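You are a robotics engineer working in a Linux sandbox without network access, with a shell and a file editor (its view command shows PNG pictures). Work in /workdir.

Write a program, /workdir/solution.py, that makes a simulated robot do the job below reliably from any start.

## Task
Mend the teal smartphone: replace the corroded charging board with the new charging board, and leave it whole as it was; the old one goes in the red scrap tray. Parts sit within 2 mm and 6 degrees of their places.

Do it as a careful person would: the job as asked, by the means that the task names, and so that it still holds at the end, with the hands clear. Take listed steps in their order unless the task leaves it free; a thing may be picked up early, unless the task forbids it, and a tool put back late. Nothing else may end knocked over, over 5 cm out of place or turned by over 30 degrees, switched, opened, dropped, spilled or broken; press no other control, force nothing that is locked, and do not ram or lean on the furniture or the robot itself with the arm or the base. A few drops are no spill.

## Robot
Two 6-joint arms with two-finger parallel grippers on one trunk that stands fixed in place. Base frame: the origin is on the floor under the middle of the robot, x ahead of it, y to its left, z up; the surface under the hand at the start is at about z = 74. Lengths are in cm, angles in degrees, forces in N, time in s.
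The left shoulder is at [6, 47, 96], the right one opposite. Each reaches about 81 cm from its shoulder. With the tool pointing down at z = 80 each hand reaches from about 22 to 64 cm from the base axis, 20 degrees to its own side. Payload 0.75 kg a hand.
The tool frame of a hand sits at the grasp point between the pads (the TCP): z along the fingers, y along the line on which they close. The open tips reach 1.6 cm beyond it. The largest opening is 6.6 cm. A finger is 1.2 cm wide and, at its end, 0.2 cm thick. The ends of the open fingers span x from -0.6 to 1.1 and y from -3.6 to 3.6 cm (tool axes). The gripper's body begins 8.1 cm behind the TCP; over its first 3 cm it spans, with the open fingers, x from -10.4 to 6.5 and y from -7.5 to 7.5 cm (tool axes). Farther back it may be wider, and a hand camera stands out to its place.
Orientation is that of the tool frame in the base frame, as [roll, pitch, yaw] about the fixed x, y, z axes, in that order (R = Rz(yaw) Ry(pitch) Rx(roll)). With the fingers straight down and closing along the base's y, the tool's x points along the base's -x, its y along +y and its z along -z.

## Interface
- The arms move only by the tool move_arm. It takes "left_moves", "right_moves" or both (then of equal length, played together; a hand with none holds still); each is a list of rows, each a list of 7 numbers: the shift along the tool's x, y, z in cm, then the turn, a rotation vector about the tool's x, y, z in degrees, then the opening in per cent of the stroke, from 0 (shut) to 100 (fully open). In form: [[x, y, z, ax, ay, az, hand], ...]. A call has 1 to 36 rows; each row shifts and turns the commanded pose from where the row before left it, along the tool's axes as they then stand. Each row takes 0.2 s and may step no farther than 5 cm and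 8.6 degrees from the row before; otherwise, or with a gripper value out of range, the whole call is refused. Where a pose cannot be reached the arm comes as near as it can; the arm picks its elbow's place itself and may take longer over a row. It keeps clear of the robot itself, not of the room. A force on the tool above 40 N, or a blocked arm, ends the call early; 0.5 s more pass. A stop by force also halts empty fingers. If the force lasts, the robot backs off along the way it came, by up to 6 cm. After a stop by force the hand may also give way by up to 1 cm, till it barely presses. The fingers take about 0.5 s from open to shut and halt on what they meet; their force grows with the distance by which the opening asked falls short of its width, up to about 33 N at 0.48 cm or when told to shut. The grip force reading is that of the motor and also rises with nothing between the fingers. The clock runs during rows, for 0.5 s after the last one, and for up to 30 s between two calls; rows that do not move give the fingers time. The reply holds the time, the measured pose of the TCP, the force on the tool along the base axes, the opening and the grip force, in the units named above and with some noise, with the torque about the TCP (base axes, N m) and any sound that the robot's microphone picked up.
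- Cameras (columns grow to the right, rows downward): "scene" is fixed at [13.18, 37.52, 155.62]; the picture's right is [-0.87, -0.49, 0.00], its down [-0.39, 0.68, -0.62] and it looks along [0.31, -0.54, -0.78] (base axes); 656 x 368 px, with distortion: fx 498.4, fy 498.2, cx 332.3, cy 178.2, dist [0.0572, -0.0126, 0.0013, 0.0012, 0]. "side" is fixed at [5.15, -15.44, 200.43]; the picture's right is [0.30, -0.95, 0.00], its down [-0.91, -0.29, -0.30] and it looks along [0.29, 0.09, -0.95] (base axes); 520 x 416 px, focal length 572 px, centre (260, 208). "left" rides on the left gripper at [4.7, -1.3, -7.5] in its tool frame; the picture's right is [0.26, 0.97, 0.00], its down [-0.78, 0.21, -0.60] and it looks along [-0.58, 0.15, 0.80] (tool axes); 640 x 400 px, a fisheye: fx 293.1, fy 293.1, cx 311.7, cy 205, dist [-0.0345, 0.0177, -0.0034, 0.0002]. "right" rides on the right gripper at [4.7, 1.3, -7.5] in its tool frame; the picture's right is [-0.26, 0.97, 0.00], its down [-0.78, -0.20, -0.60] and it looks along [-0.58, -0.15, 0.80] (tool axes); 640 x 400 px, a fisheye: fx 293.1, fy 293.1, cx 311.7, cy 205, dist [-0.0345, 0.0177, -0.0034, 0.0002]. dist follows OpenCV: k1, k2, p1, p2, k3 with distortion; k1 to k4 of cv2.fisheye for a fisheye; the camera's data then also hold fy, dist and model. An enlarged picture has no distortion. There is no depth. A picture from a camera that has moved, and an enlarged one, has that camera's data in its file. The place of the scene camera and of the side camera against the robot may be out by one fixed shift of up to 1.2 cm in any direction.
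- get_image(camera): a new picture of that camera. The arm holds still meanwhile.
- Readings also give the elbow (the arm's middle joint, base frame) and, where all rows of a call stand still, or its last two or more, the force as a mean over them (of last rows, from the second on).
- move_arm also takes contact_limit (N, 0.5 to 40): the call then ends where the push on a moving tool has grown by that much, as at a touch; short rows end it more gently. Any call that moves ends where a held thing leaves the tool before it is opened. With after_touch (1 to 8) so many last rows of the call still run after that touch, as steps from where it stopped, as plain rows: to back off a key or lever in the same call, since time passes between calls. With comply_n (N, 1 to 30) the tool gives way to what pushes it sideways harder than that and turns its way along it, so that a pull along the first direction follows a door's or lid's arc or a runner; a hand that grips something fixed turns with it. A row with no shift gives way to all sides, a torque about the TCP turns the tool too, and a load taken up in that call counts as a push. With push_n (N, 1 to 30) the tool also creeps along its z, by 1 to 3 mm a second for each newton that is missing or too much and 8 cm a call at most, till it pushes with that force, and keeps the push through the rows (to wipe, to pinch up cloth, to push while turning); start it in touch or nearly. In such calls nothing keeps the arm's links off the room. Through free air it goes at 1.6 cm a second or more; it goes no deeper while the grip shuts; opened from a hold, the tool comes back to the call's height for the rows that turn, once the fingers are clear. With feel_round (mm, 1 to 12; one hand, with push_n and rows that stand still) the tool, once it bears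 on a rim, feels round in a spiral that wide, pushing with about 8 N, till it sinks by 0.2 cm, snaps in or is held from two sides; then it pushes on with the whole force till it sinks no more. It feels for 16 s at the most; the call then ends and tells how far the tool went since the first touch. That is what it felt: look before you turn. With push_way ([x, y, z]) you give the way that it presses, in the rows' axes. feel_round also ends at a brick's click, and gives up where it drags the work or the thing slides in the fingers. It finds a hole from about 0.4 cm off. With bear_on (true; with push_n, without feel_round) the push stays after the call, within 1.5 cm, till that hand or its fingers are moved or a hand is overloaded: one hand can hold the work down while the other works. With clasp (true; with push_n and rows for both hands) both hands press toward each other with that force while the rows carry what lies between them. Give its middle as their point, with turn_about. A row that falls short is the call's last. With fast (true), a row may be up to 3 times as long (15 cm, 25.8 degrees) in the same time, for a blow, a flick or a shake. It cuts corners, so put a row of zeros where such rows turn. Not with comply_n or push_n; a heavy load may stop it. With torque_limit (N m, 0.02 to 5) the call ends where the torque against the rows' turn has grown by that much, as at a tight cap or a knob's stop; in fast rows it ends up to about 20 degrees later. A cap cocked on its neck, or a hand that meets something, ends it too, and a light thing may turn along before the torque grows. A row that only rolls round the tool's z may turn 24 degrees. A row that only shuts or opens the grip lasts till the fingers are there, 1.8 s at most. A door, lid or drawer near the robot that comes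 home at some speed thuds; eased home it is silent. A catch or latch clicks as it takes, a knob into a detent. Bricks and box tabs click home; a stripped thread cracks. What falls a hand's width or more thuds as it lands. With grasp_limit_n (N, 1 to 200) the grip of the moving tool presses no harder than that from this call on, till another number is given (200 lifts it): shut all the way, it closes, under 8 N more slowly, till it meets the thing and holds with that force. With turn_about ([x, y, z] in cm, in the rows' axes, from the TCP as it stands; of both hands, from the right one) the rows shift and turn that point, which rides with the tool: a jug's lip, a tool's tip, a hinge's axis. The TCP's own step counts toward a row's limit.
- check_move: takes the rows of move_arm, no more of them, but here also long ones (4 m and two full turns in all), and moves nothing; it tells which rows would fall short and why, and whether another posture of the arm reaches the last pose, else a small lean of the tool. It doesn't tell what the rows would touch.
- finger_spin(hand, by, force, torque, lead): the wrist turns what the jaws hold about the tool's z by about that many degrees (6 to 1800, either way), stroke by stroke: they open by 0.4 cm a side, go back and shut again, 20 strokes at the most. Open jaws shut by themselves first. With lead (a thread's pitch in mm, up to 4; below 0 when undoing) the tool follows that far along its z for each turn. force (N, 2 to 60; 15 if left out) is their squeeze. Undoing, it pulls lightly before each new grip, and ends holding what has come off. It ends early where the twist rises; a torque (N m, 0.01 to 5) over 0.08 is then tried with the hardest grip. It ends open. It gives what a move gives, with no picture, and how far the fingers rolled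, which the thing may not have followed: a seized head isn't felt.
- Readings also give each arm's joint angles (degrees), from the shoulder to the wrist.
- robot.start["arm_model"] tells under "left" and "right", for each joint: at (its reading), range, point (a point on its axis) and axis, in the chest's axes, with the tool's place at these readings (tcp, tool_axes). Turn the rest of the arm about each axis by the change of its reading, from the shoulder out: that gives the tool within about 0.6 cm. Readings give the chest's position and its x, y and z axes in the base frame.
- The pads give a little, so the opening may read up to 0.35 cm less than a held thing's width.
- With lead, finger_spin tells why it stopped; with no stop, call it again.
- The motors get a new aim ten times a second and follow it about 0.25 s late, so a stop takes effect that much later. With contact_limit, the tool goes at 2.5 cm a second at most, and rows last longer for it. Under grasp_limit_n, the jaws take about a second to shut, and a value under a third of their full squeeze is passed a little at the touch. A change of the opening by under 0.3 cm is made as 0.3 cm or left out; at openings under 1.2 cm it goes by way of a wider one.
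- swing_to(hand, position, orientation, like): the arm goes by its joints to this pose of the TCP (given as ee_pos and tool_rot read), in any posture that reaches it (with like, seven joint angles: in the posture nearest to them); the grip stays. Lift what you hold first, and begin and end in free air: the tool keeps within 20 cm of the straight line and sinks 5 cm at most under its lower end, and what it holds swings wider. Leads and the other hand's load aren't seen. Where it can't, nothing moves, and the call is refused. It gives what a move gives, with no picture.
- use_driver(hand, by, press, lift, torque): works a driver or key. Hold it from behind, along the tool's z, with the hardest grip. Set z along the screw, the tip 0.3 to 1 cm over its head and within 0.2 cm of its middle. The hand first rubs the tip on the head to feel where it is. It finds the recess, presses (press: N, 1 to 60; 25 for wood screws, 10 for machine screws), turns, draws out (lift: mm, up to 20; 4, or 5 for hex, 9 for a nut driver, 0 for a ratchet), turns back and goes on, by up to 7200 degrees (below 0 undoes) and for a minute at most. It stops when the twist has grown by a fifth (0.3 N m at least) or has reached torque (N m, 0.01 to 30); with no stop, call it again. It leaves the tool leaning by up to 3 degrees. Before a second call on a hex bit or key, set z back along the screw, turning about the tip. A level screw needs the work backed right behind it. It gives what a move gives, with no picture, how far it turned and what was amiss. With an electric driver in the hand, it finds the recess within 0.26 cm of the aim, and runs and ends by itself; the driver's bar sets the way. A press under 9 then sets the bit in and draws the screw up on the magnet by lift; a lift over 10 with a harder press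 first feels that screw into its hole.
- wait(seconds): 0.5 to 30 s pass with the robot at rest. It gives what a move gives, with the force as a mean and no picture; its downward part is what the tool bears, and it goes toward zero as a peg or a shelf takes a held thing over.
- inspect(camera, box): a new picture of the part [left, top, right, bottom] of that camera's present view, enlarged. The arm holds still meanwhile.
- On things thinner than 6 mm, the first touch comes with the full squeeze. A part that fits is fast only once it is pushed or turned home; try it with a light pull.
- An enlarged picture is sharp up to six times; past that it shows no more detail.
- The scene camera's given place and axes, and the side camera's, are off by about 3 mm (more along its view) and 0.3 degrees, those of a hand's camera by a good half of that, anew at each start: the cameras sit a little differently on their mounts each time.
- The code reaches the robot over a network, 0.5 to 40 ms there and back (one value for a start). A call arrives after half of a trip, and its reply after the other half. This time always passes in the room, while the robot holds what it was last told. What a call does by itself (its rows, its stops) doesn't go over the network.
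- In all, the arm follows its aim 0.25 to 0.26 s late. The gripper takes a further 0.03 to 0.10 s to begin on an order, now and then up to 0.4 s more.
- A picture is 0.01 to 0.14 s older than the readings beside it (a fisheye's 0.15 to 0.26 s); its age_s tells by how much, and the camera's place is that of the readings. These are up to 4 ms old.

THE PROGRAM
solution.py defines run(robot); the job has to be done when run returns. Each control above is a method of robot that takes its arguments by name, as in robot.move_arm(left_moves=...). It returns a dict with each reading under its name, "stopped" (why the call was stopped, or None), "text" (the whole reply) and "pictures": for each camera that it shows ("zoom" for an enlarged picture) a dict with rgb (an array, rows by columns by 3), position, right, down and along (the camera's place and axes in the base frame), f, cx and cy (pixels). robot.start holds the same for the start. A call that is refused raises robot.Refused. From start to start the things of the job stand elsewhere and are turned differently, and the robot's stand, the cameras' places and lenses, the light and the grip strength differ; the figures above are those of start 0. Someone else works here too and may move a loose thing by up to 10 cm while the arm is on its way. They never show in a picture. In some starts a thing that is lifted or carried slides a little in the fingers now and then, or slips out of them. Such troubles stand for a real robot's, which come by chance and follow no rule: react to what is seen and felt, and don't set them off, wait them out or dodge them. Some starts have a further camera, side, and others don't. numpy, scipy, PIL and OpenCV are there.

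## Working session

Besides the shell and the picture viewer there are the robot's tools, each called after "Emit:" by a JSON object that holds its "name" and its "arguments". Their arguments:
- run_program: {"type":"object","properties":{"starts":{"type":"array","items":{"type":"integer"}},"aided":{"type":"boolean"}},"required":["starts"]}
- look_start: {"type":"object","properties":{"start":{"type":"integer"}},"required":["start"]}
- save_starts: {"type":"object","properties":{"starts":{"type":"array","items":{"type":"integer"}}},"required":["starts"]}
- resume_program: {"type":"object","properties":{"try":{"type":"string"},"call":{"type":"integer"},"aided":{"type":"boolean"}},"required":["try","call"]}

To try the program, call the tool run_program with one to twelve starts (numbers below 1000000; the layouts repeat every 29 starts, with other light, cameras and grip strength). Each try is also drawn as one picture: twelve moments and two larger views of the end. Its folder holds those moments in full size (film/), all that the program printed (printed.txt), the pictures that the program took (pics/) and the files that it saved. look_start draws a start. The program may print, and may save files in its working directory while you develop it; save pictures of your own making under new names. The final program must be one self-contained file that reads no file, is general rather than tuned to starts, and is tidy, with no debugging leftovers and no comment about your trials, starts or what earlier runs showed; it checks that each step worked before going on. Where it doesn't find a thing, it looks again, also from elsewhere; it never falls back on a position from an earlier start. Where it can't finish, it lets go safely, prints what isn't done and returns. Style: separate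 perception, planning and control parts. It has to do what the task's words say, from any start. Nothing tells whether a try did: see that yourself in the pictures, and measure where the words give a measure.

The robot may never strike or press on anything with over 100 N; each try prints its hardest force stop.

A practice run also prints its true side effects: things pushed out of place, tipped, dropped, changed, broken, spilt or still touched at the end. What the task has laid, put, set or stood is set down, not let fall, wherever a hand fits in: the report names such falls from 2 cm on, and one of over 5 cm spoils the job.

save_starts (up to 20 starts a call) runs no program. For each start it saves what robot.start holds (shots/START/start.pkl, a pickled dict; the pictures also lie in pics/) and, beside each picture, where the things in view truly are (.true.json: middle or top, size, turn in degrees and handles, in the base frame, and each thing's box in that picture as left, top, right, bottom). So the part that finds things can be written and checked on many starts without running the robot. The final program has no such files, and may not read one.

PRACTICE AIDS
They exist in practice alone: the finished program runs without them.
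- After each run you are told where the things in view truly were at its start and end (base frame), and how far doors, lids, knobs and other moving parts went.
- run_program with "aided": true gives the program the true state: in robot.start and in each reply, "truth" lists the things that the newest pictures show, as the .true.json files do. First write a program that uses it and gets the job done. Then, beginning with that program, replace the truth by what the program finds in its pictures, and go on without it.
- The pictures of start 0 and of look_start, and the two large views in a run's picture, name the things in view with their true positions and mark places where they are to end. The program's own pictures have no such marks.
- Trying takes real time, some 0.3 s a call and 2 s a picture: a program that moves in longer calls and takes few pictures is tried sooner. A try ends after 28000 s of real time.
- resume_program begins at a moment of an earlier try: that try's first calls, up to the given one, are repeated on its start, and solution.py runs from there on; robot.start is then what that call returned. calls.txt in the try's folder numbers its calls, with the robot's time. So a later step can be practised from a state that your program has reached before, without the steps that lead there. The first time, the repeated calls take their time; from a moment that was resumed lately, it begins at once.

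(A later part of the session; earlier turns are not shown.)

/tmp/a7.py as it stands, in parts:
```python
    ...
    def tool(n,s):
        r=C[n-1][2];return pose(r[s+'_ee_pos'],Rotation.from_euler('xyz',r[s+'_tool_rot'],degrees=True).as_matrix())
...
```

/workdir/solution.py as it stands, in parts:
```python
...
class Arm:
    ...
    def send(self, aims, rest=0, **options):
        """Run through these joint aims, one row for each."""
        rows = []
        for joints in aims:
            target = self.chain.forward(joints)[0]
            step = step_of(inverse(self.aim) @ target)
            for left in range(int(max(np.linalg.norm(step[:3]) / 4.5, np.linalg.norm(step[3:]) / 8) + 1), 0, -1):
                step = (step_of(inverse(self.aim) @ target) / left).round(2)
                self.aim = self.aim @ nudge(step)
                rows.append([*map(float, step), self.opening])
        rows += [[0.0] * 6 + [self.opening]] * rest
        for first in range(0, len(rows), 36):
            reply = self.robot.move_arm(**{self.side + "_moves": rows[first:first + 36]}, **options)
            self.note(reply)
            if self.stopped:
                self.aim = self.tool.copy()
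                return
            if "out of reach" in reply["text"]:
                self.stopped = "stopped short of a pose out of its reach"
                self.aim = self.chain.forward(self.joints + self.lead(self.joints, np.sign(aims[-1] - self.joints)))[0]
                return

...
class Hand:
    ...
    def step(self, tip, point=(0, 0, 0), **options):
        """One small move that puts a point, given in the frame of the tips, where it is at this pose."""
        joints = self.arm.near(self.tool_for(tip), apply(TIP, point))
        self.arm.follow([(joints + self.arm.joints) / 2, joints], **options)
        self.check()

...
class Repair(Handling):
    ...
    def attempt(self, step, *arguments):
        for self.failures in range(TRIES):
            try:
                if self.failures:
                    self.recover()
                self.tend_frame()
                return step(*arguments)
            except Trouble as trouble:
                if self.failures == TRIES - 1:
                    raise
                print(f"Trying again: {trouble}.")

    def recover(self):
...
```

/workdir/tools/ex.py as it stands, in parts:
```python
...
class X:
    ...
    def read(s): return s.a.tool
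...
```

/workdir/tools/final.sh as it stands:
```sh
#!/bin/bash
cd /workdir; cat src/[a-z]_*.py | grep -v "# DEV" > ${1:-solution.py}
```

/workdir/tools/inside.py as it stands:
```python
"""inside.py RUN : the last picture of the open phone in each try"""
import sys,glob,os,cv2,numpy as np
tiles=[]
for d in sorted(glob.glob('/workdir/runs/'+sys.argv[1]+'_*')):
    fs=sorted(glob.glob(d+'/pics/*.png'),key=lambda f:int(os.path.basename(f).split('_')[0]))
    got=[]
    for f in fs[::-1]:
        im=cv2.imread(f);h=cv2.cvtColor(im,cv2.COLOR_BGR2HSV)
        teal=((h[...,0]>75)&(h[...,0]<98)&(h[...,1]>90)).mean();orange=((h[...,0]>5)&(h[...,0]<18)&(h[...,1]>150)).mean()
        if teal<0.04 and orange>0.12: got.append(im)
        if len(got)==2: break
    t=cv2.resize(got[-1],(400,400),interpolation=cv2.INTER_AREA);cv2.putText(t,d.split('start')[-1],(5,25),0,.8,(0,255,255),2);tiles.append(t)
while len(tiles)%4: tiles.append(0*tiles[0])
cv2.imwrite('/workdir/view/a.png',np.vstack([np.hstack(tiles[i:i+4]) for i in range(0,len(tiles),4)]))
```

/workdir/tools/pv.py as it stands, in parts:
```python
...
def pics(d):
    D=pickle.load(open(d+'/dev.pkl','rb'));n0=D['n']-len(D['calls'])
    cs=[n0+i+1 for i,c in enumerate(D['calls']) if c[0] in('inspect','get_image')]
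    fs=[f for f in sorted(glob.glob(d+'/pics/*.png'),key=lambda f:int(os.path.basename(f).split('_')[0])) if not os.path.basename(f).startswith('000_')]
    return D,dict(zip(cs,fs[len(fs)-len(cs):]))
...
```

View /workdir/view/a.png

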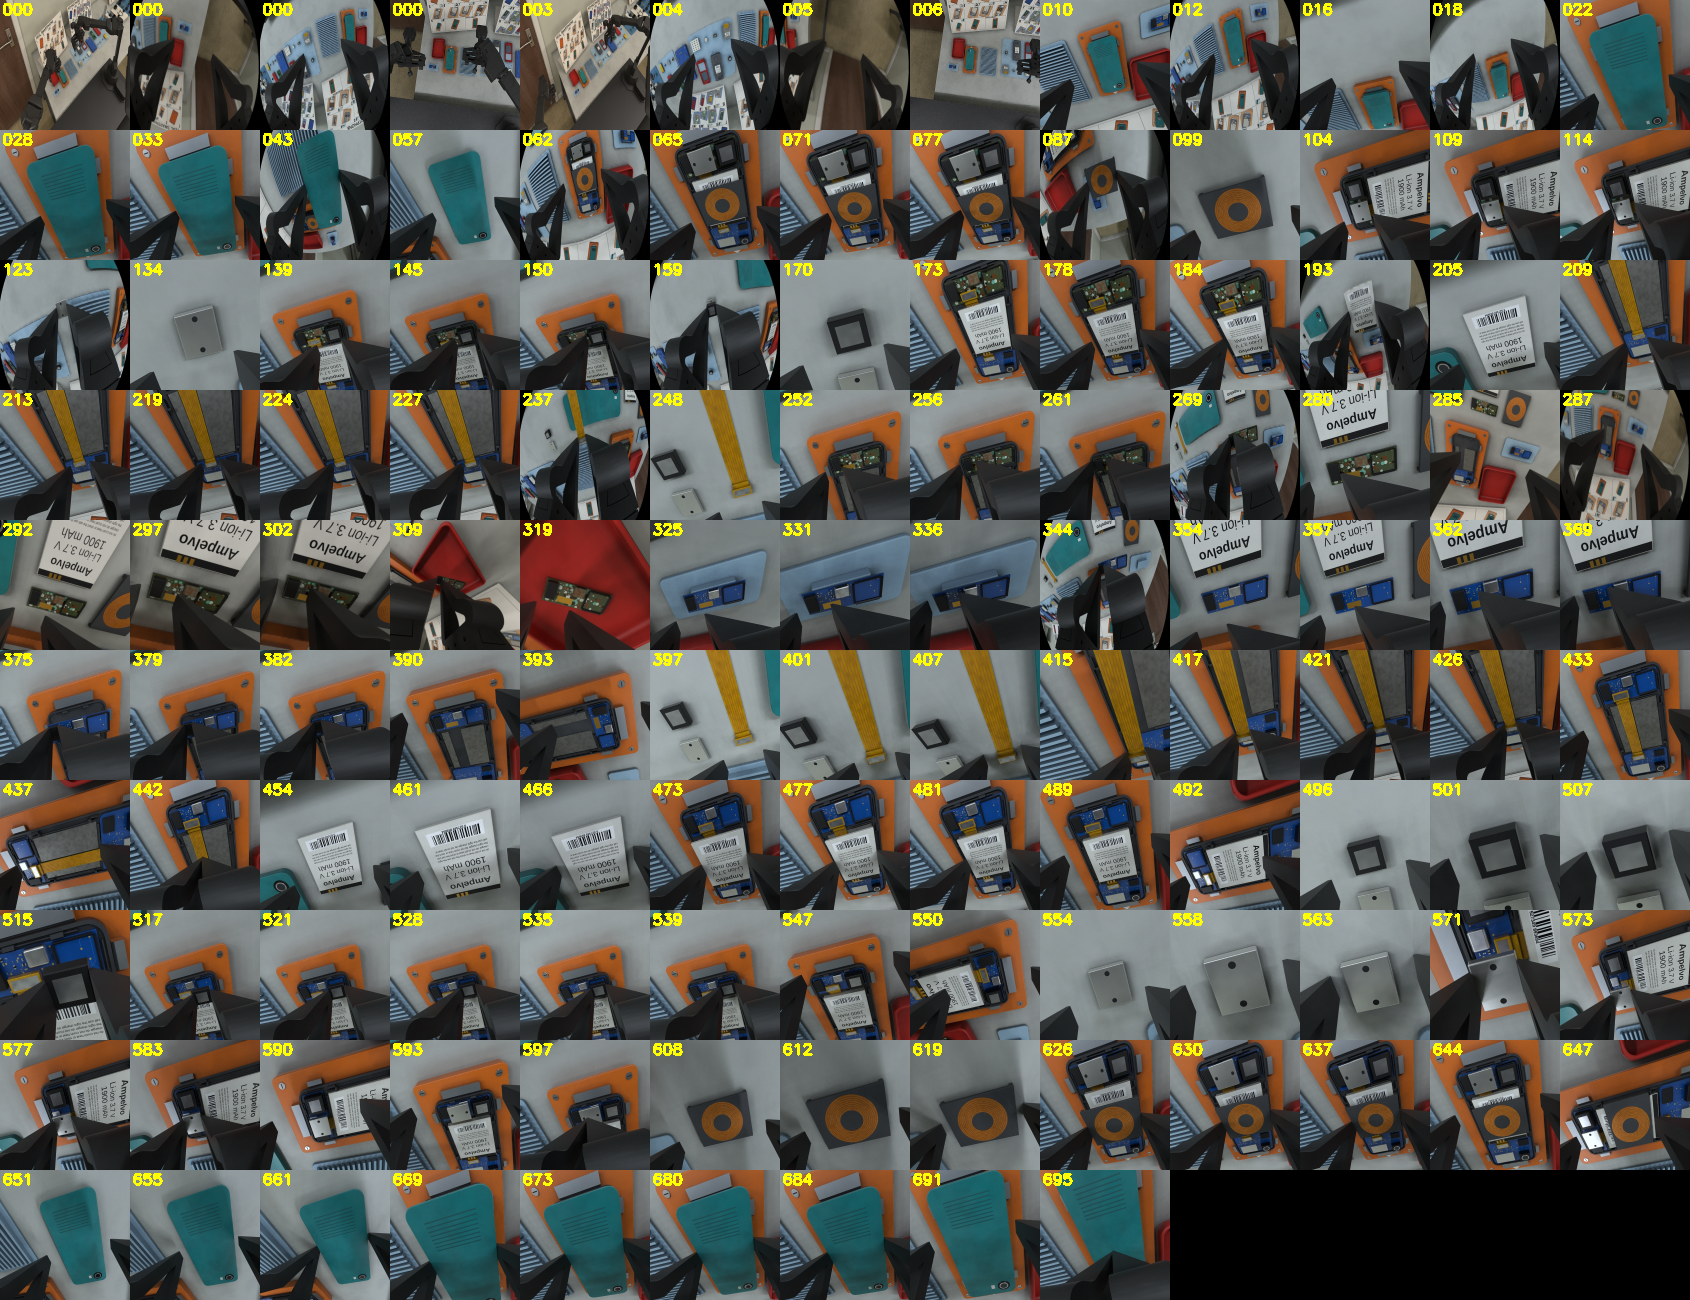

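View /workdir/view/b.png

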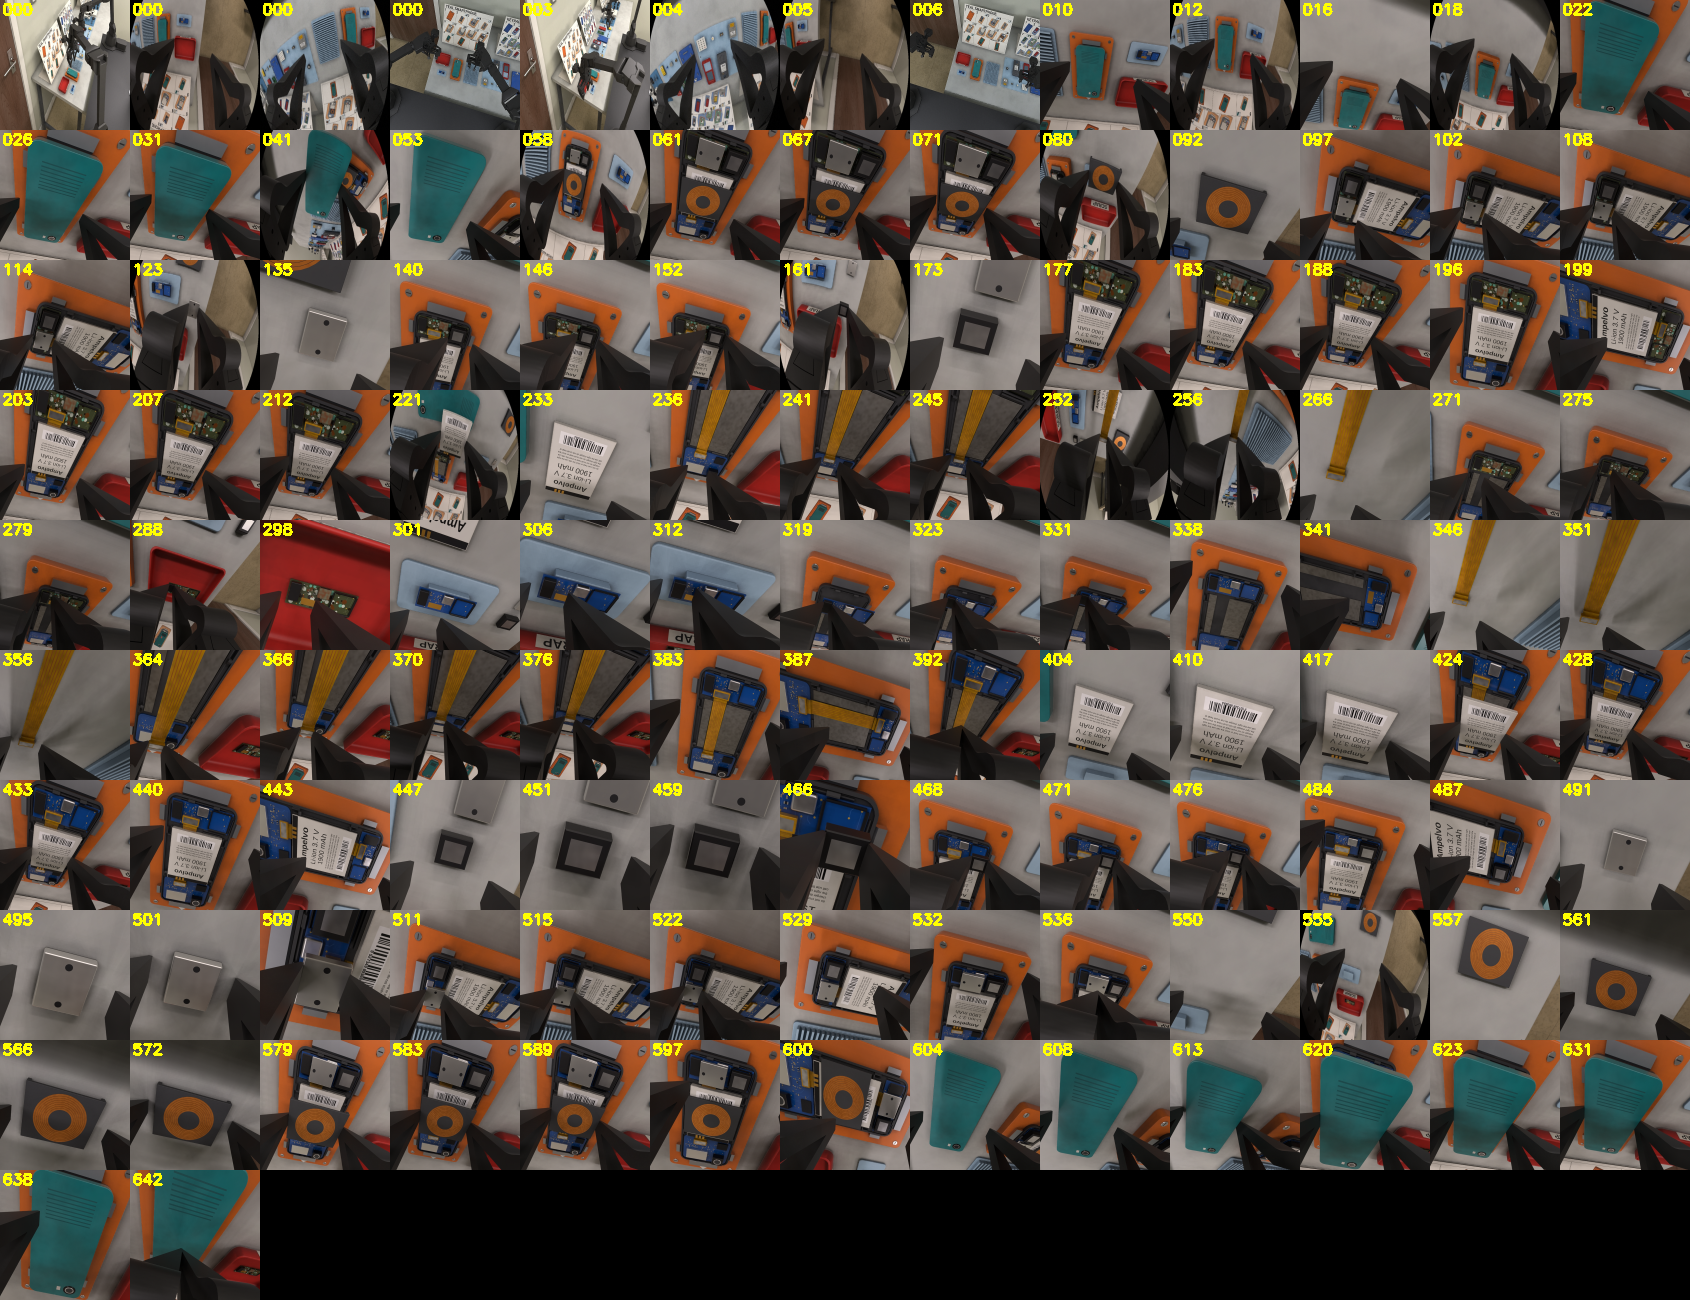

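```bash
cd /workdir; python3 - <<'E'
s=open('/tmp/final_079.py').read()
old='''            if self.stopped:
                self.aim = self.tool.copy()
                return
'''
new='''            if self.stopped:
                import traceback
                print("STOP", reply.get("time_s"), [f.name + ":" + str(f.lineno) for f in traceback.extract_stack()[-9:]], reply["text"], rows)
                self.aim = self.tool.copy()
                return
'''
assert s.count(old)==1
s=s.replace(old,new)
old='''                print(f"Trying again: {trouble}.")
'''
new='''                print(f"Trying again: {trouble}.", step.__name__, [a.name for a in arguments])
                if "force on the tool" in str(trouble):
                    raise RuntimeError("diagnosis done")
'''
assert s.count(old)==1
s=s.replace(old,new)
s+='''    raise RuntimeError("diagnostic copy")
'''
open('solution.py','w').write(s)
E
```

```text
(no output)
```

Emit:
{"name": "run_program", "arguments": {"starts": [1043,1046]}}

```text
start 1043: the program crashed; ended at 812 s after 709 calls; force stops 0; side effects: none; picture: runs/083_start1043/film.png
truly, at the start (base frame, cm): new charging board middle [38.0, 8.0, 75.3], turned -90.0 degrees; smartphone frame middle [43.8, -4.5, 76.0], turned -90.0 degrees; teal back cover middle [43.8, -4.5, 76.3], turned -90.0 degrees; scrap top [49.6, 5.0, 74.4], turned -179.0 degrees; display module middle [40.5, -31.2, 75.3], turned -90.0 degrees; earpiece capsule middle [40.5, -37.3, 75.3], turned -90.0 degrees; red scrap tray middle [49.6, 5.0, 75.1], turned -179.0 degrees; round loudspeaker middle [51.0, -31.2, 75.4], turned -90.0 degrees; white torch lamp middle [40.5, -42.0, 75.4], turned -90.0 degrees; grey chassis middle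 [53.0, -39.0, 75.7], turned -90.0 degrees; rubber keypad middle [40.5, -48.0, 75.4], turned -90.0 degrees; smartphone leaflet middle [72.6, -7.3, 87.3], turned -80.0 degrees; front housing middle [53.0, -48.0, 75.6], turned -90.0 degrees
truly, at the end (base frame, cm): new charging board middle [38.8, -4.5, 75.9], turned -90.0 degrees; white battery middle [42.9, -4.5, 76.0], turned -90.0 degrees; square loudspeaker middle [38.8, -3.0, 76.2], turned -90.0 degrees; charging coil middle [43.0, -4.6, 76.2], turned -90.0 degrees; smartphone frame middle [43.8, -4.5, 76.0], turned -90.0 degrees; amber link cable middle [42.8, -5.3, 75.9], turned -90.0 degrees; connector guard middle [38.8, -5.1, 76.4], turned -90.0 degrees; teal back cover middle [43.8, -4.5, 76.3], turned -90.0 degrees; corroded charging board middle [49.4, 4.8, 74.6], turned -151.0 degrees; scrap top [49.6, 5.0, 74.4], turned -179.0 degrees; earpiece capsule middle [40.5, -37.3, 75.3], turned -90.0 degrees; white torch lamp middle [40.5, -42.0, 75.4], turned -90.0 degrees; display module middle [40.5, -31.2, 75.3], turned -90.0 degrees; rubber keypad middle [40.5, -48.0, 75.4], turned -90.0 degrees; round loudspeaker middle [51.0, -31.2, 75.4], turned -90.0 degrees; grey chassis middle [53.0, -39.0, 75.7], turned -90.0 degrees
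The new charging board is in, the phone is closed, and the old board lies in the scrap tray.
Traceback (most recent call last):
  File "solution.py", line 2371, in run
    raise RuntimeError("diagnostic copy")
RuntimeError: diagnostic copy

start 1046: the program crashed; ended at 708 s after 616 calls; force stops 0; side effects: none; picture: runs/083_start1046/film.png
truly, at the start (base frame, cm): new charging board middle [38.0, 13.0, 75.3], turned -90.0 degrees; smartphone frame middle [43.8, 0.5, 76.0], turned -90.0 degrees; teal back cover middle [43.8, 0.5, 76.3], turned -90.0 degrees; scrap top [48.5, 14.5, 74.4], turned -90.0 degrees; display module middle [40.5, -26.2, 75.3], turned -90.0 degrees; round loudspeaker middle [51.0, -26.2, 75.4], turned -90.0 degrees; red scrap tray middle [48.5, 14.5, 75.1], turned -90.0 degrees; earpiece capsule middle [40.5, -32.3, 75.3], turned -90.0 degrees; white torch lamp middle [40.5, -37.0, 75.4], turned -90.0 degrees; grey chassis middle [53.0, -34.0, 75.7], turned -90.0 degrees; rubber keypad middle [40.5, -43.0, 75.4], turned -90.0 degrees; smartphone leaflet middle [72.2, -1.3, 87.3], turned -91.0 degrees; front housing middle [53.0, -43.0, 75.6], turned -90.0 degrees
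truly, at the end (base frame, cm): new charging board middle [38.8, 0.5, 75.9], turned -90.0 degrees; white battery middle [42.9, 0.5, 76.0], turned -90.0 degrees; charging coil middle [43.0, 0.5, 76.2], turned -89.0 degrees; smartphone frame middle [43.8, 0.5, 76.0], turned -90.0 degrees; teal back cover middle [43.8, 0.5, 76.3], turned -90.0 degrees; corroded charging board middle [48.4, 14.6, 74.6], turned -90.0 degrees; scrap top [48.5, 14.5, 74.4], turned -90.0 degrees; white torch lamp middle [40.5, -37.0, 75.4], turned -90.0 degrees; earpiece capsule middle [40.5, -32.3, 75.3], turned -90.0 degrees; rubber keypad middle [40.5, -43.0, 75.4], turned -90.0 degrees; display module middle [40.5, -26.2, 75.3], turned -90.0 degrees; grey chassis middle [53.0, -34.0, 75.7], turned -90.0 degrees; round loudspeaker middle [51.0, -26.2, 75.4], turned -90.0 degrees; front housing middle [53.0, -43.0, 75.6], turned -90.0 degrees; red scrap tray middle [48.5, 14.5, 75.1], turned -90.0 degrees; green main board middle [53.0, -63.0, 75.3], turned -90.0 degrees
Trying again: the charging coil is not where it was. install ['charging coil']
The new charging board is in, the phone is closed, and the old board lies in the scrap tray.
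Traceback (most recent call last):
  File "solution.py", line 2371, in run
    raise RuntimeError("diagnostic copy")
RuntimeError: diagnostic copy
```

```bash
cd /workdir; cp /tmp/final_079.py solution.py; for s in 1043 1046; do cat runs/083_start$s/printed.txt | cut -c1-2500; done
```

```text
The new charging board is in, the phone is closed, and the old board lies in the scrap tray.
Traceback (most recent call last):
  File "solution.py", line 2371, in run
    raise RuntimeError("diagnostic copy")
RuntimeError: diagnostic copy
Trying again: the charging coil is not where it was. install ['charging coil']
The new charging board is in, the phone is closed, and the old board lies in the scrap tray.
Traceback (most recent call last):
  File "solution.py", line 2371, in run
    raise RuntimeError("diagnostic copy")
RuntimeError: diagnostic copy
```

```bash
cd /workdir; cmp solution.py runs/082_start1036/solution.py && echo same
```

```text
same
```

Emit:
{"name": "run_program", "arguments": {"starts": [1048,1049,1050,1051,1052,1053,1054,1055,1056,1057]}}

```text
start 1048: the program ran to its end; ended at 788 s after 694 calls; force stops 0; side effects: none; picture: runs/084_start1048/film.png
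truly, at the start (base frame, cm): new charging board middle [38.0, 8.0, 75.3], turned -90.0 degrees; smartphone frame middle [43.8, -4.5, 76.0], turned -90.0 degrees; teal back cover middle [43.8, -4.5, 76.3], turned -90.0 degrees; scrap top [30.1, 4.9, 74.4], turned 100.0 degrees; red scrap tray middle [30.1, 4.9, 75.1], turned 100.0 degrees; display module middle [40.5, -31.2, 75.3], turned -90.0 degrees; round loudspeaker middle [51.0, -31.2, 75.4], turned -90.0 degrees; earpiece capsule middle [40.5, -37.3, 75.3], turned -90.0 degrees; white torch lamp middle [40.5, -42.0, 75.4], turned -90.0 degrees; grey chassis middle [53.0, -39.0, 75.7], turned -90.0 degrees; smartphone leaflet middle [70.7, -6.4, 87.3], turned -85.0 degrees; rubber keypad middle [40.5, -48.0, 75.4], turned -90.0 degrees; front housing middle [53.0, -48.0, 75.6], turned -90.0 degrees
truly, at the end (base frame, cm): new charging board middle [38.8, -4.5, 75.9], turned -90.0 degrees; smartphone frame middle [43.8, -4.5, 76.0], turned -90.0 degrees; teal back cover middle [43.8, -4.5, 76.3], turned -90.0 degrees; corroded charging board middle [30.4, 4.9, 74.6], turned -90.0 degrees; scrap top [30.1, 4.9, 74.4], turned 100.0 degrees; earpiece capsule middle [40.5, -37.3, 75.3], turned -90.0 degrees; white torch lamp middle [40.5, -42.0, 75.4], turned -90.0 degrees; display module middle [40.5, -31.2, 75.3], turned -90.0 degrees; rubber keypad middle [40.5, -48.0, 75.4], turned -90.0 degrees; round loudspeaker middle [51.0, -31.2, 75.4], turned -90.0 degrees; grey chassis middle [53.0, -39.0, 75.7], turned -90.0 degrees; front housing middle [53.0, -48.0, 75.6], turned -90.0 degrees; red scrap tray middle [30.1, 4.9, 75.1], turned 100.0 degrees; green main board middle [53.0, -68.0, 75.3], turned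 -90.0 degrees
Trying again: the right arm stopped in row 4 (right hand): the held thing left the tool; the commanded pose is now the measured one.
Trying again: the loudspeaker is not where it was.
The new charging board is in, the phone is closed, and the old board lies in the scrap tray.

start 1049: the program ran to its end; ended at 808 s after 730 calls; force stops 0; side effects: none; picture: runs/084_start1049/film.png
truly, at the start (base frame, cm): new charging board middle [43.0, 8.0, 75.3], turned -90.0 degrees; smartphone frame middle [48.8, -4.5, 76.0], turned -90.0 degrees; teal back cover middle [48.8, -4.5, 76.3], turned -90.0 degrees; scrap top [53.5, 9.5, 74.4], turned -90.0 degrees; red scrap tray middle [53.5, 9.5, 75.1], turned -90.0 degrees; display module middle [45.5, -31.2, 75.3], turned -90.0 degrees; earpiece capsule middle [45.5, -37.3, 75.3], turned -90.0 degrees; round loudspeaker middle [56.0, -31.2, 75.4], turned -90.0 degrees; white torch lamp middle [45.5, -42.0, 75.4], turned -90.0 degrees; grey chassis middle [58.0, -39.0, 75.7], turned -90.0 degrees; rubber keypad middle [45.5, -48.0, 75.4], turned -90.0 degrees
truly, at the end (base frame, cm): new charging board middle [43.8, -4.5, 75.9], turned -90.0 degrees; white battery middle [47.9, -4.5, 76.0], turned -90.0 degrees; square loudspeaker middle [43.8, -3.0, 76.2], turned -89.0 degrees; charging coil middle [48.0, -4.5, 76.2], turned -91.0 degrees; smartphone frame middle [48.8, -4.5, 75.9], turned -90.0 degrees; amber link cable middle [47.8, -5.3, 75.9], turned -90.0 degrees; teal back cover middle [48.8, -4.5, 76.3], turned -90.0 degrees; corroded charging board middle [54.8, 11.2, 74.6], turned -120.0 degrees; scrap top [53.5, 9.5, 74.4], turned -90.0 degrees; earpiece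 capsule middle [45.5, -37.3, 75.3], turned -90.0 degrees; white torch lamp middle [45.5, -42.0, 75.4], turned -90.0 degrees; display module middle [45.5, -31.2, 75.3], turned -90.0 degrees; rubber keypad middle [45.5, -48.0, 75.4], turned -90.0 degrees; round loudspeaker middle [56.0, -31.2, 75.4], turned -90.0 degrees; grey chassis middle [58.0, -39.0, 75.7], turned -90.0 degrees; front housing middle [58.0, -48.0, 75.6], turned -90.0 degrees
Trying again: the right arm stopped in row 13 (right hand): the held thing left the tool; the commanded pose is now the measured one.
The new charging board is in, the phone is closed, and the old board lies in the scrap tray.

start 1050: the program ran to its end; ended at 640 s after 578 calls; force stops 0; side effects: none; picture: runs/084_start1050/film.png
truly, at the start (base frame, cm): new charging board middle [43.0, 18.0, 75.3], turned -90.0 degrees; smartphone frame middle [48.8, 5.5, 76.0], turned -90.0 degrees; teal back cover middle [48.8, 5.5, 76.3], turned -90.0 degrees; scrap top [53.5, 19.5, 74.4], turned -90.0 degrees; red scrap tray middle [53.5, 19.5, 75.1], turned -90.0 degrees; display module middle [45.5, -21.2, 75.3], turned -90.0 degrees; earpiece capsule middle [45.5, -27.3, 75.3], turned -90.0 degrees; smartphone leaflet middle [74.3, 4.4, 87.3], turned -89.0 degrees; white torch lamp middle [45.5, -32.0, 75.4], turned -90.0 degrees; round loudspeaker middle [56.0, -21.2, 75.4], turned -90.0 degrees
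truly, at the end (base frame, cm): new charging board middle [43.8, 5.5, 75.9], turned -90.0 degrees; white battery middle [47.9, 5.5, 76.0], turned -90.0 degrees; charging coil middle [48.0, 5.5, 76.2], turned -90.0 degrees; smartphone frame middle [48.8, 5.5, 76.0], turned -90.0 degrees; amber link cable middle [47.8, 4.7, 75.9], turned -90.0 degrees; teal back cover middle [48.8, 5.5, 76.3], turned -90.0 degrees; corroded charging board middle [53.5, 19.6, 74.6], turned -90.0 degrees; scrap top [53.5, 19.5, 74.4], turned -90.0 degrees; rubber keypad middle [45.5, -38.0, 75.4], turned -90.0 degrees; white torch lamp middle [45.5, -32.0, 75.4], turned -90.0 degrees; earpiece capsule middle [45.5, -27.3, 75.3], turned -90.0 degrees; display module middle [45.5, -21.2, 75.3], turned -90.0 degrees; front housing middle [58.0, -38.0, 75.6], turned -90.0 degrees; grey chassis middle [58.0, -29.0, 75.7], turned -90.0 degrees; red scrap tray middle [53.5, 19.5, 75.1], turned -90.0 degrees; round loudspeaker middle [56.0, -21.2, 75.4], turned -90.0 degrees
The new charging board is in, the phone is closed, and the old board lies in the scrap tray.

start 1051: the program ran to its end; ended at 727 s after 642 calls; force stops 0; side effects: none; picture: runs/084_start1051/film.png
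truly, at the start (base frame, cm): new charging board middle [38.0, 8.0, 75.3], turned -90.0 degrees; smartphone frame middle [43.8, -4.5, 76.0], turned -90.0 degrees; teal back cover middle [43.8, -4.5, 76.3], turned -90.0 degrees; scrap top [48.5, 9.5, 74.4], turned -90.0 degrees; red scrap tray middle [48.5, 9.5, 75.1], turned -90.0 degrees; display module middle [40.5, -31.2, 75.3], turned -90.0 degrees; round loudspeaker middle [51.0, -31.2, 75.4], turned -90.0 degrees; earpiece capsule middle [40.5, -37.3, 75.3], turned -90.0 degrees; white torch lamp middle [40.5, -42.0, 75.4], turned -90.0 degrees; grey chassis middle [53.0, -39.0, 75.7], turned -90.0 degrees; rubber keypad middle [40.5, -48.0, 75.4], turned -90.0 degrees; smartphone leaflet middle [72.4, -6.9, 87.3], turned -88.0 degrees; front housing middle [53.0, -48.0, 75.6], turned -90.0 degrees
truly, at the end (base frame, cm): new charging board middle [38.8, -4.5, 75.9], turned -90.0 degrees; white battery middle [42.9, -4.5, 76.0], turned -89.0 degrees; square loudspeaker middle [38.8, -2.9, 76.2], turned -90.0 degrees; charging coil middle [43.0, -4.5, 76.2], turned -90.0 degrees; smartphone frame middle [43.8, -4.5, 76.0], turned -90.0 degrees; amber link cable middle [42.8, -5.3, 75.9], turned -90.0 degrees; connector guard middle [38.8, -5.1, 76.4], turned -90.0 degrees; teal back cover middle [43.8, -4.5, 76.3], turned -90.0 degrees; corroded charging board middle [47.7, 10.4, 74.6], turned -89.0 degrees; scrap top [48.5, 9.4, 74.4], turned -90.0 degrees; earpiece capsule middle [40.5, -37.3, 75.3], turned -90.0 degrees; white torch lamp middle [40.5, -42.0, 75.4], turned -90.0 degrees; display module middle [40.5, -31.2, 75.3], turned -90.0 degrees; rubber keypad middle [40.5, -48.0, 75.4], turned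 -90.0 degrees; round loudspeaker middle [51.0, -31.2, 75.4], turned -90.0 degrees; grey chassis middle [53.0, -39.0, 75.7], turned -90.0 degrees
Trying again: the link cable is not where it was.
The new charging board is in, the phone is closed, and the old board lies in the scrap tray.

start 1052: the program ran to its end; ended at 680 s after 602 calls; force stops 0; side effects: none; picture: runs/084_start1052/film.png
truly, at the start (base frame, cm): new charging board middle [43.0, -2.0, 75.3], turned -90.0 degrees; smartphone frame middle [48.8, -14.5, 76.0], turned -90.0 degrees; teal back cover middle [48.8, -14.5, 76.3], turned -90.0 degrees; scrap top [53.5, -0.5, 74.4], turned -90.0 degrees; red scrap tray middle [53.5, -0.5, 75.1], turned -90.0 degrees; display module middle [45.5, -41.2, 75.3], turned -90.0 degrees; earpiece capsule middle [45.5, -47.3, 75.3], turned -90.0 degrees; round loudspeaker middle [56.0, -41.2, 75.4], turned -90.0 degrees; smartphone leaflet middle [72.3, -14.9, 87.3], turned -93.0 degrees; white torch lamp middle [45.5, -52.0, 75.4], turned -90.0 degrees
truly, at the end (base frame, cm): new charging board middle [43.8, -14.5, 75.9], turned -90.0 degrees; smartphone frame middle [48.8, -14.5, 76.0], turned -90.0 degrees; teal back cover middle [48.8, -14.5, 76.3], turned -90.0 degrees; corroded charging board middle [53.6, -0.6, 74.6], turned -92.0 degrees; scrap top [53.5, -0.5, 74.4], turned -90.0 degrees; display module middle [45.5, -41.2, 75.3], turned -90.0 degrees; earpiece capsule middle [45.5, -47.3, 75.3], turned -90.0 degrees; round loudspeaker middle [56.0, -41.2, 75.4], turned -90.0 degrees; rubber keypad middle [45.5, -58.0, 75.4], turned -90.0 degrees; grey chassis middle [58.0, -49.0, 75.7], turned -90.0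 degrees; front housing middle [58.0, -58.0, 75.6], turned -90.0 degrees; smartphone leaflet middle [72.3, -14.9, 87.3], turned -93.0 degrees
The new charging board is in, the phone is closed, and the old board lies in the scrap tray.

start 1053: the program ran to its end; ended at 726 s after 646 calls; force stops 0; side effects: none; picture: runs/084_start1053/film.png
truly, at the start (base frame, cm): new charging board middle [43.0, 8.0, 75.3], turned -90.0 degrees; smartphone frame middle [48.8, -4.5, 76.0], turned -90.0 degrees; teal back cover middle [48.8, -4.5, 76.3], turned -90.0 degrees; scrap top [53.5, 9.5, 74.4], turned -90.0 degrees; display module middle [45.5, -31.2, 75.3], turned -90.0 degrees; earpiece capsule middle [45.5, -37.3, 75.3], turned -90.0 degrees; round loudspeaker middle [56.0, -31.2, 75.4], turned -90.0 degrees; white torch lamp middle [45.5, -42.0, 75.4], turned -90.0 degrees; red scrap tray middle [53.5, 9.5, 75.1], turned -90.0 degrees
truly, at the end (base frame, cm): new charging board middle [43.8, -4.5, 75.9], turned -90.0 degrees; white battery middle [47.8, -4.5, 76.0], turned -91.0 degrees; charging coil middle [48.0, -4.5, 76.2], turned -90.0 degrees; smartphone frame middle [48.8, -4.5, 76.0], turned -90.0 degrees; amber link cable middle [47.8, -5.3, 75.9], turned -90.0 degrees; teal back cover middle [48.8, -4.5, 76.3], turned -90.0 degrees; corroded charging board middle [52.4, 11.5, 74.6], turned -89.0 degrees; scrap top [53.5, 9.5, 74.4], turned -90.0 degrees; earpiece capsule middle [45.5, -37.3, 75.3], turned -90.0 degrees; white torch lamp middle [45.5, -42.0, 75.4], turned -90.0 degrees; display module middle [45.5, -31.2, 75.3], turned -90.0 degrees; rubber keypad middle [45.5, -48.0, 75.4], turned -90.0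 degrees; round loudspeaker middle [56.0, -31.2, 75.4], turned -90.0 degrees; grey chassis middle [58.0, -39.0, 75.7], turned -90.0 degrees; front housing middle [58.0, -48.0, 75.6], turned -90.0 degrees; red scrap tray middle [53.5, 9.5, 75.1], turned -90.0 degrees
The new charging board is in, the phone is closed, and the old board lies in the scrap tray.

start 1054: the program ran to its end; ended at 805 s after 720 calls; force stops 0; side effects: none; picture: runs/084_start1054/film.png
truly, at the start (base frame, cm): new charging board middle [43.0, 8.0, 75.3], turned -90.0 degrees; smartphone frame middle [48.8, -4.5, 76.0], turned -90.0 degrees; teal back cover middle [48.8, -4.5, 76.3], turned -90.0 degrees; scrap top [53.5, 9.5, 74.4], turned -90.0 degrees; display module middle [45.5, -31.2, 75.3], turned -90.0 degrees; earpiece capsule middle [45.5, -37.3, 75.3], turned -90.0 degrees; round loudspeaker middle [56.0, -31.2, 75.4], turned -90.0 degrees; white torch lamp middle [45.5, -42.0, 75.4], turned -90.0 degrees; red scrap tray middle [53.5, 9.5, 75.1], turned -90.0 degrees; grey chassis middle [58.0, -39.0, 75.7], turned -90.0 degrees; rubber keypad middle [45.5, -48.0, 75.4], turned -90.0 degrees; smartphone leaflet middle [76.4, -7.0, 87.3], turned -95.0 degrees; front housing middle [58.0, -48.0, 75.6], turned -90.0 degrees
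truly, at the end (base frame, cm): new charging board middle [43.8, -4.5, 75.9], turned -90.0 degrees; white battery middle [47.9, -4.5, 76.0], turned -90.0 degrees; charging coil middle [48.0, -4.5, 76.2], turned -90.0 degrees; smartphone frame middle [48.8, -4.5, 76.0], turned -90.0 degrees; amber link cable middle [47.8, -5.3, 75.9], turned -90.0 degrees; teal back cover middle [48.8, -4.5, 76.3], turned -90.0 degrees; scrap top [53.5, 9.5, 74.4], turned -90.0 degrees; earpiece capsule middle [45.5, -37.3, 75.3], turned -90.0 degrees; white torch lamp middle [45.5, -42.0, 75.4], turned -90.0 degrees; display module middle [45.5, -31.2, 75.3], turned -90.0 degrees; rubber keypad middle [45.5, -48.0, 75.4], turned -90.0 degrees; round loudspeaker middle [56.0, -31.2, 75.4], turned -90.0 degrees; grey chassis middle [58.0, -39.0, 75.7], turned -90.0 degrees; front housing middle [58.0, -48.0, 75.6], turned -90.0 degrees; red scrap tray middle [53.5, 9.5, 75.1], turned -90.0 degrees; green main board middle [58.0, -68.0, 75.3], turned -90.0 degrees
Trying again: the fingers did not close well on the charging coil.
The new charging board is in, the phone is closed, and the old board lies in the scrap tray.

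start 1055: the program ran to its end; ended at 775 s after 692 calls; force stops 0; side effects: none; picture: runs/084_start1055/film.png
truly, at the start (base frame, cm): new charging board middle [43.0, 8.0, 75.3], turned -90.0 degrees; smartphone frame middle [48.8, -4.5, 76.0], turned -90.0 degrees; teal back cover middle [48.8, -4.5, 76.3], turned -90.0 degrees; scrap top [52.9, 8.0, 74.4], turned 126.0 degrees; red scrap tray middle [52.9, 8.0, 75.1], turned 126.0 degrees; display module middle [45.5, -31.2, 75.3], turned -90.0 degrees; round loudspeaker middle [56.0, -31.2, 75.4], turned -90.0 degrees; earpiece capsule middle [45.5, -37.3, 75.3], turned -90.0 degrees; white torch lamp middle [45.5, -42.0, 75.4], turned -90.0 degrees; grey chassis middle [58.0, -39.0, 75.7], turned -90.0 degrees; smartphone leaflet middle [73.8, -6.1, 87.3], turned -97.0 degrees; rubber keypad middle [45.5, -48.0, 75.4], turned -90.0 degrees; front housing middle [58.0, -48.0, 75.6], turned -90.0 degrees
truly, at the end (base frame, cm): new charging board middle [43.8, -4.5, 75.9], turned -90.0 degrees; white battery middle [47.9, -4.5, 76.0], turned -90.0 degrees; square loudspeaker middle [43.8, -3.0, 76.2], turned -90.0 degrees; charging coil middle [48.1, -4.5, 76.2], turned -90.0 degrees; smartphone frame middle [48.8, -4.5, 75.9], turned -90.0 degrees; amber link cable middle [47.9, -5.3, 75.9], turned -90.0 degrees; connector guard middle [43.8, -5.0, 76.4], turned -89.0 degrees; teal back cover middle [48.8, -4.5, 76.3], turned -90.0 degrees; corroded charging board middle [52.9, 9.2, 74.6], turned -151.0 degrees; scrap top [52.9, 8.0, 74.4], turned 126.0 degrees; earpiece capsule middle [45.5, -37.3, 75.3], turned -90.0 degrees; white torch lamp middle [45.5,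 -42.0, 75.4], turned -90.0 degrees; display module middle [45.5, -31.2, 75.3], turned -90.0 degrees; rubber keypad middle [45.5, -48.0, 75.4], turned -90.0 degrees; round loudspeaker middle [56.0, -31.2, 75.4], turned -90.0 degrees; grey chassis middle [58.0, -39.0, 75.7], turned -90.0 degrees
Trying again: the fingers did not close well on the back cover.
Trying again: the right arm stopped in row 3 (right hand): the held thing left the tool; the commanded pose is now the measured one.
The new charging board is in, the phone is closed, and the old board lies in the scrap tray.

start 1056: the program ran to its end; ended at 656 s after 576 calls; force stops 0; side effects: none; picture: runs/084_start1056/film.png
truly, at the start (base frame, cm): new charging board middle [43.0, 18.0, 75.3], turned -90.0 degrees; smartphone frame middle [48.8, 5.5, 76.0], turned -90.0 degrees; teal back cover middle [48.8, 5.5, 76.3], turned -90.0 degrees; scrap top [53.5, 19.5, 74.4], turned -90.0 degrees; red scrap tray middle [53.5, 19.5, 75.1], turned -90.0 degrees; display module middle [45.5, -21.2, 75.3], turned -90.0 degrees; earpiece capsule middle [45.5, -27.3, 75.3], turned -90.0 degrees; round loudspeaker middle [56.0, -21.2, 75.4], turned -90.0 degrees
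truly, at the end (base frame, cm): new charging board middle [43.8, 5.5, 75.9], turned -90.0 degrees; white battery middle [47.9, 5.5, 76.0], turned -90.0 degrees; square loudspeaker middle [43.8, 7.1, 76.2], turned -91.0 degrees; charging coil middle [48.0, 5.5, 76.2], turned -90.0 degrees; smartphone frame middle [48.8, 5.5, 76.0], turned -90.0 degrees; amber link cable middle [47.8, 4.7, 75.9], turned -90.0 degrees; connector guard middle [43.8, 5.0, 76.4], turned -90.0 degrees; teal back cover middle [48.8, 5.5, 76.3], turned -90.0 degrees; corroded charging board middle [53.5, 19.3, 74.6], turned -89.0 degrees; scrap top [53.5, 19.5, 74.4], turned -90.0 degrees; rubber keypad middle [45.5, -38.0, 75.4], turned -90.0 degrees; white torch lamp middle [45.5, -32.0, 75.4], turned -90.0 degrees; earpiece capsule middle [45.5, -27.3, 75.3], turned -90.0 degrees; display module middle [45.5, -21.2, 75.3], turned -90.0 degrees; front housing middle [58.0, -38.0, 75.6], turned -90.0 degrees; grey chassis middle [58.0, -29.0, 75.7], turned -90.0 degrees
The new charging board is in, the phone is closed, and the old board lies in the scrap tray.

start 1057: the program ran to its end; ended at 703 s after 647 calls; force stops 1, the hardest at 40 N; side effects: none; picture: runs/084_start1057/film.png
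truly, at the start (base frame, cm): new charging board middle [38.0, 13.0, 75.3], turned -90.0 degrees; smartphone frame middle [43.8, 0.5, 76.0], turned -90.0 degrees; teal back cover middle [43.8, 0.5, 76.3], turned -90.0 degrees; scrap top [28.0, 9.1, 74.4], turned 33.0 degrees; display module middle [40.5, -26.2, 75.3], turned -90.0 degrees; red scrap tray middle [28.0, 9.1, 75.1], turned 33.0 degrees; round loudspeaker middle [51.0, -26.2, 75.4], turned -90.0 degrees; earpiece capsule middle [40.5, -32.3, 75.3], turned -90.0 degrees; white torch lamp middle [40.5, -37.0, 75.4], turned -90.0 degrees; grey chassis middle [53.0, -34.0, 75.7], turned -90.0 degrees; smartphone leaflet middle [71.2, -6.0, 87.3], turned -84.0 degrees; rubber keypad middle [40.5, -43.0, 75.4], turned -90.0 degrees
truly, at the end (base frame, cm): new charging board middle [38.8, 0.5, 75.9], turned -91.0 degrees; white battery middle [42.9, 0.5, 76.0], turned -90.0 degrees; square loudspeaker middle [38.8, 2.1, 76.2], turned -90.0 degrees; charging coil middle [43.0, 0.5, 76.2], turned -90.0 degrees; smartphone frame middle [43.8, 0.5, 76.0], turned -90.0 degrees; amber link cable middle [42.8, -0.3, 75.9], turned -90.0 degrees; connector guard middle [38.8, -0.1, 76.4], turned -90.0 degrees; teal back cover middle [43.8, 0.5, 76.3], turned -90.0 degrees; corroded charging board middle [28.0, 9.3, 74.6], turned -119.0 degrees; scrap top [28.0, 9.1, 74.4], turned 33.0 degrees; white torch lamp middle [40.5, -37.0, 75.4], turned -90.0 degrees; rubber keypad middle [40.5, -43.0, 75.4], turned -90.0 degrees; earpiece capsule middle [40.5, -32.3, 75.3], turned -90.0 degrees; display module middle [40.5, -26.2, 75.3], turned -90.0 degrees; grey chassis middle [53.0, -34.0, 75.7], turned -90.0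 degrees; front housing middle [53.0, -43.0, 75.6], turned -90.0 degrees
Trying again: the left arm stopped in row 4 (left hand): the force on the tool passed its limit at 40 N (the readings are from after the stop); the commanded pose is now the measured one.
The new charging board is in, the phone is closed, and the old board lies in the scrap tray.
```

```bash
cd /workdir; python3 tools/inside.py 084; cmp solution.py /tmp/final_079.py && echo same
```

```text
same
```

View /workdir/view/a.png

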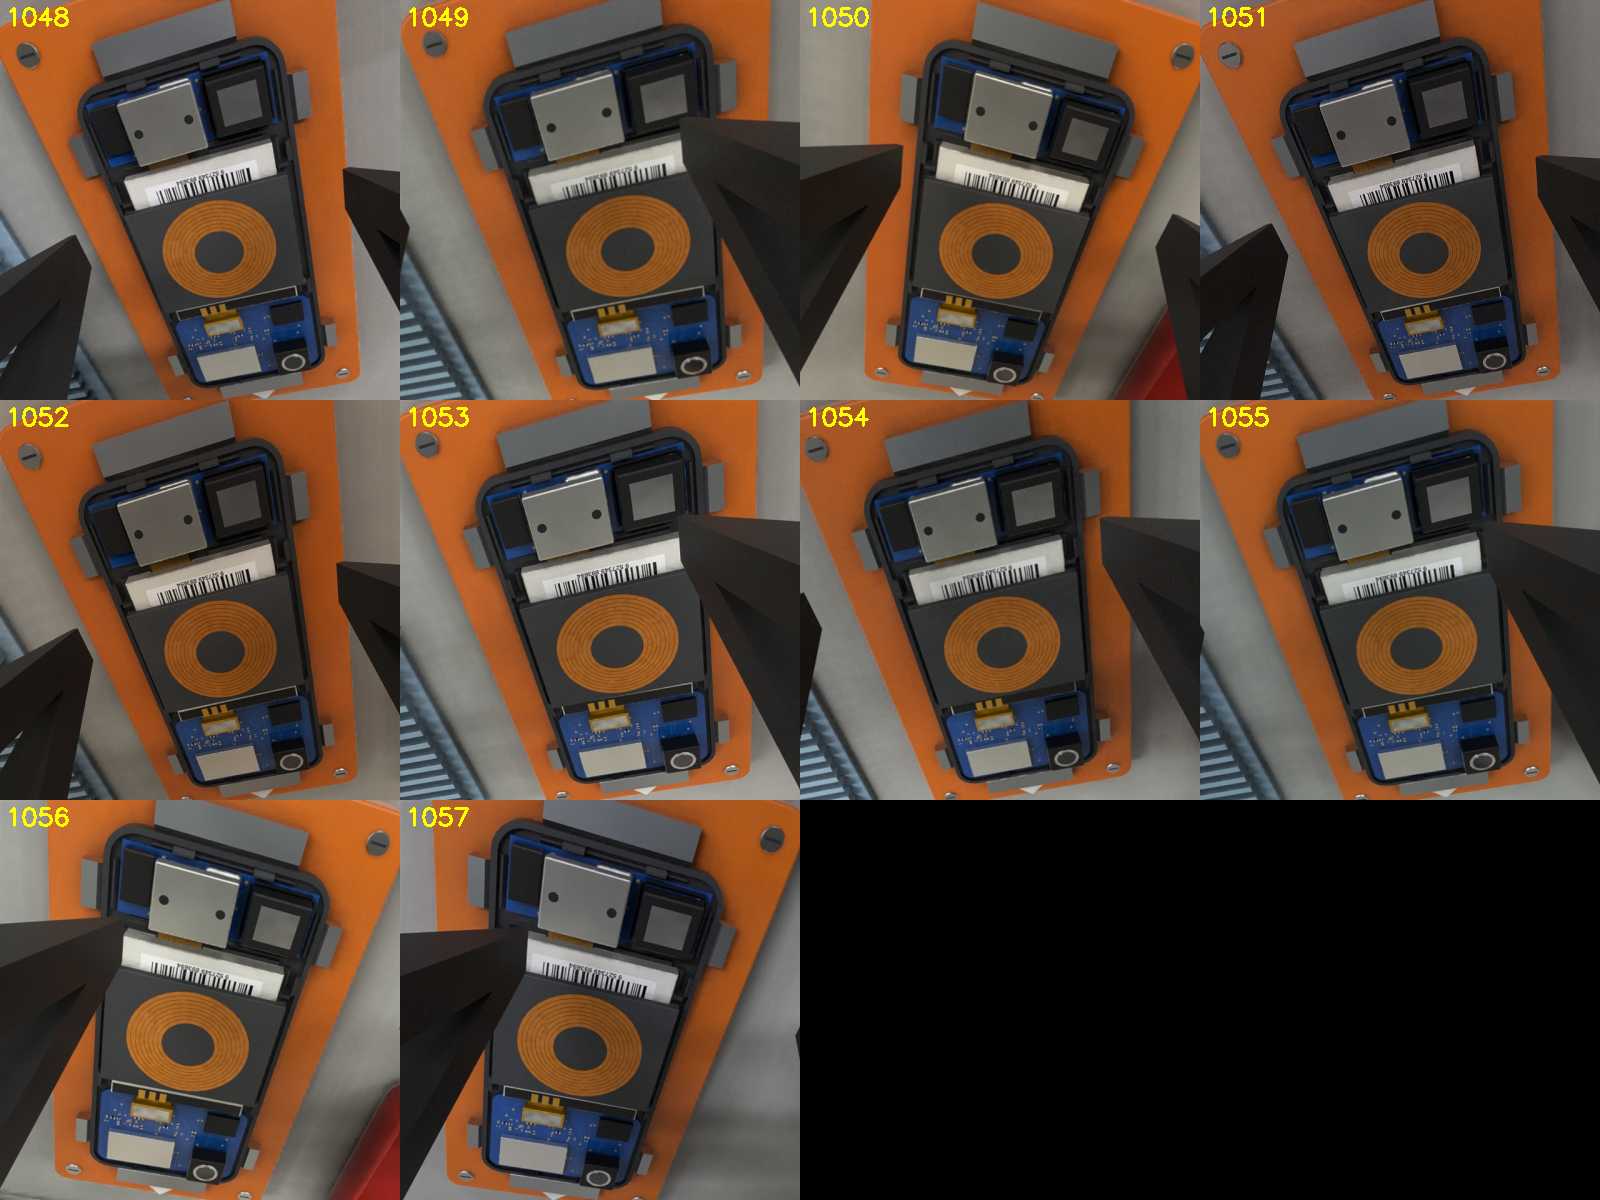

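```bash
cd /workdir; python3 - <<'E'
import glob,os,cv2,numpy as np
d='runs/084_start1054'
fs=sorted(glob.glob(d+'/pics/*.png'),key=lambda f:int(os.path.basename(f).split('_')[0]))
t=[]
for f in fs:
    im=cv2.imread(f);h=cv2.cvtColor(im,cv2.COLOR_BGR2HSV)
    if (((h[...,0]<5)|(h[...,0]>172))&(h[...,1]>140)).mean()>0.15:
        x=cv2.resize(im,(450,450));cv2.putText(x,os.path.basename(f),(4,22),0,.7,(0,255,255),2);t.append(x)
last=cv2.imread(sorted(glob.glob(d+'/film/*.png'))[-1]);print(last.shape,len(t))
last=cv2.resize(last,(int(last.shape[1]*450/last.shape[0]),450))
cv2.imwrite('view/a.png',np.hstack(t[-2:]+[last]))
E
```

```text
(400, 640, 3) 2
```

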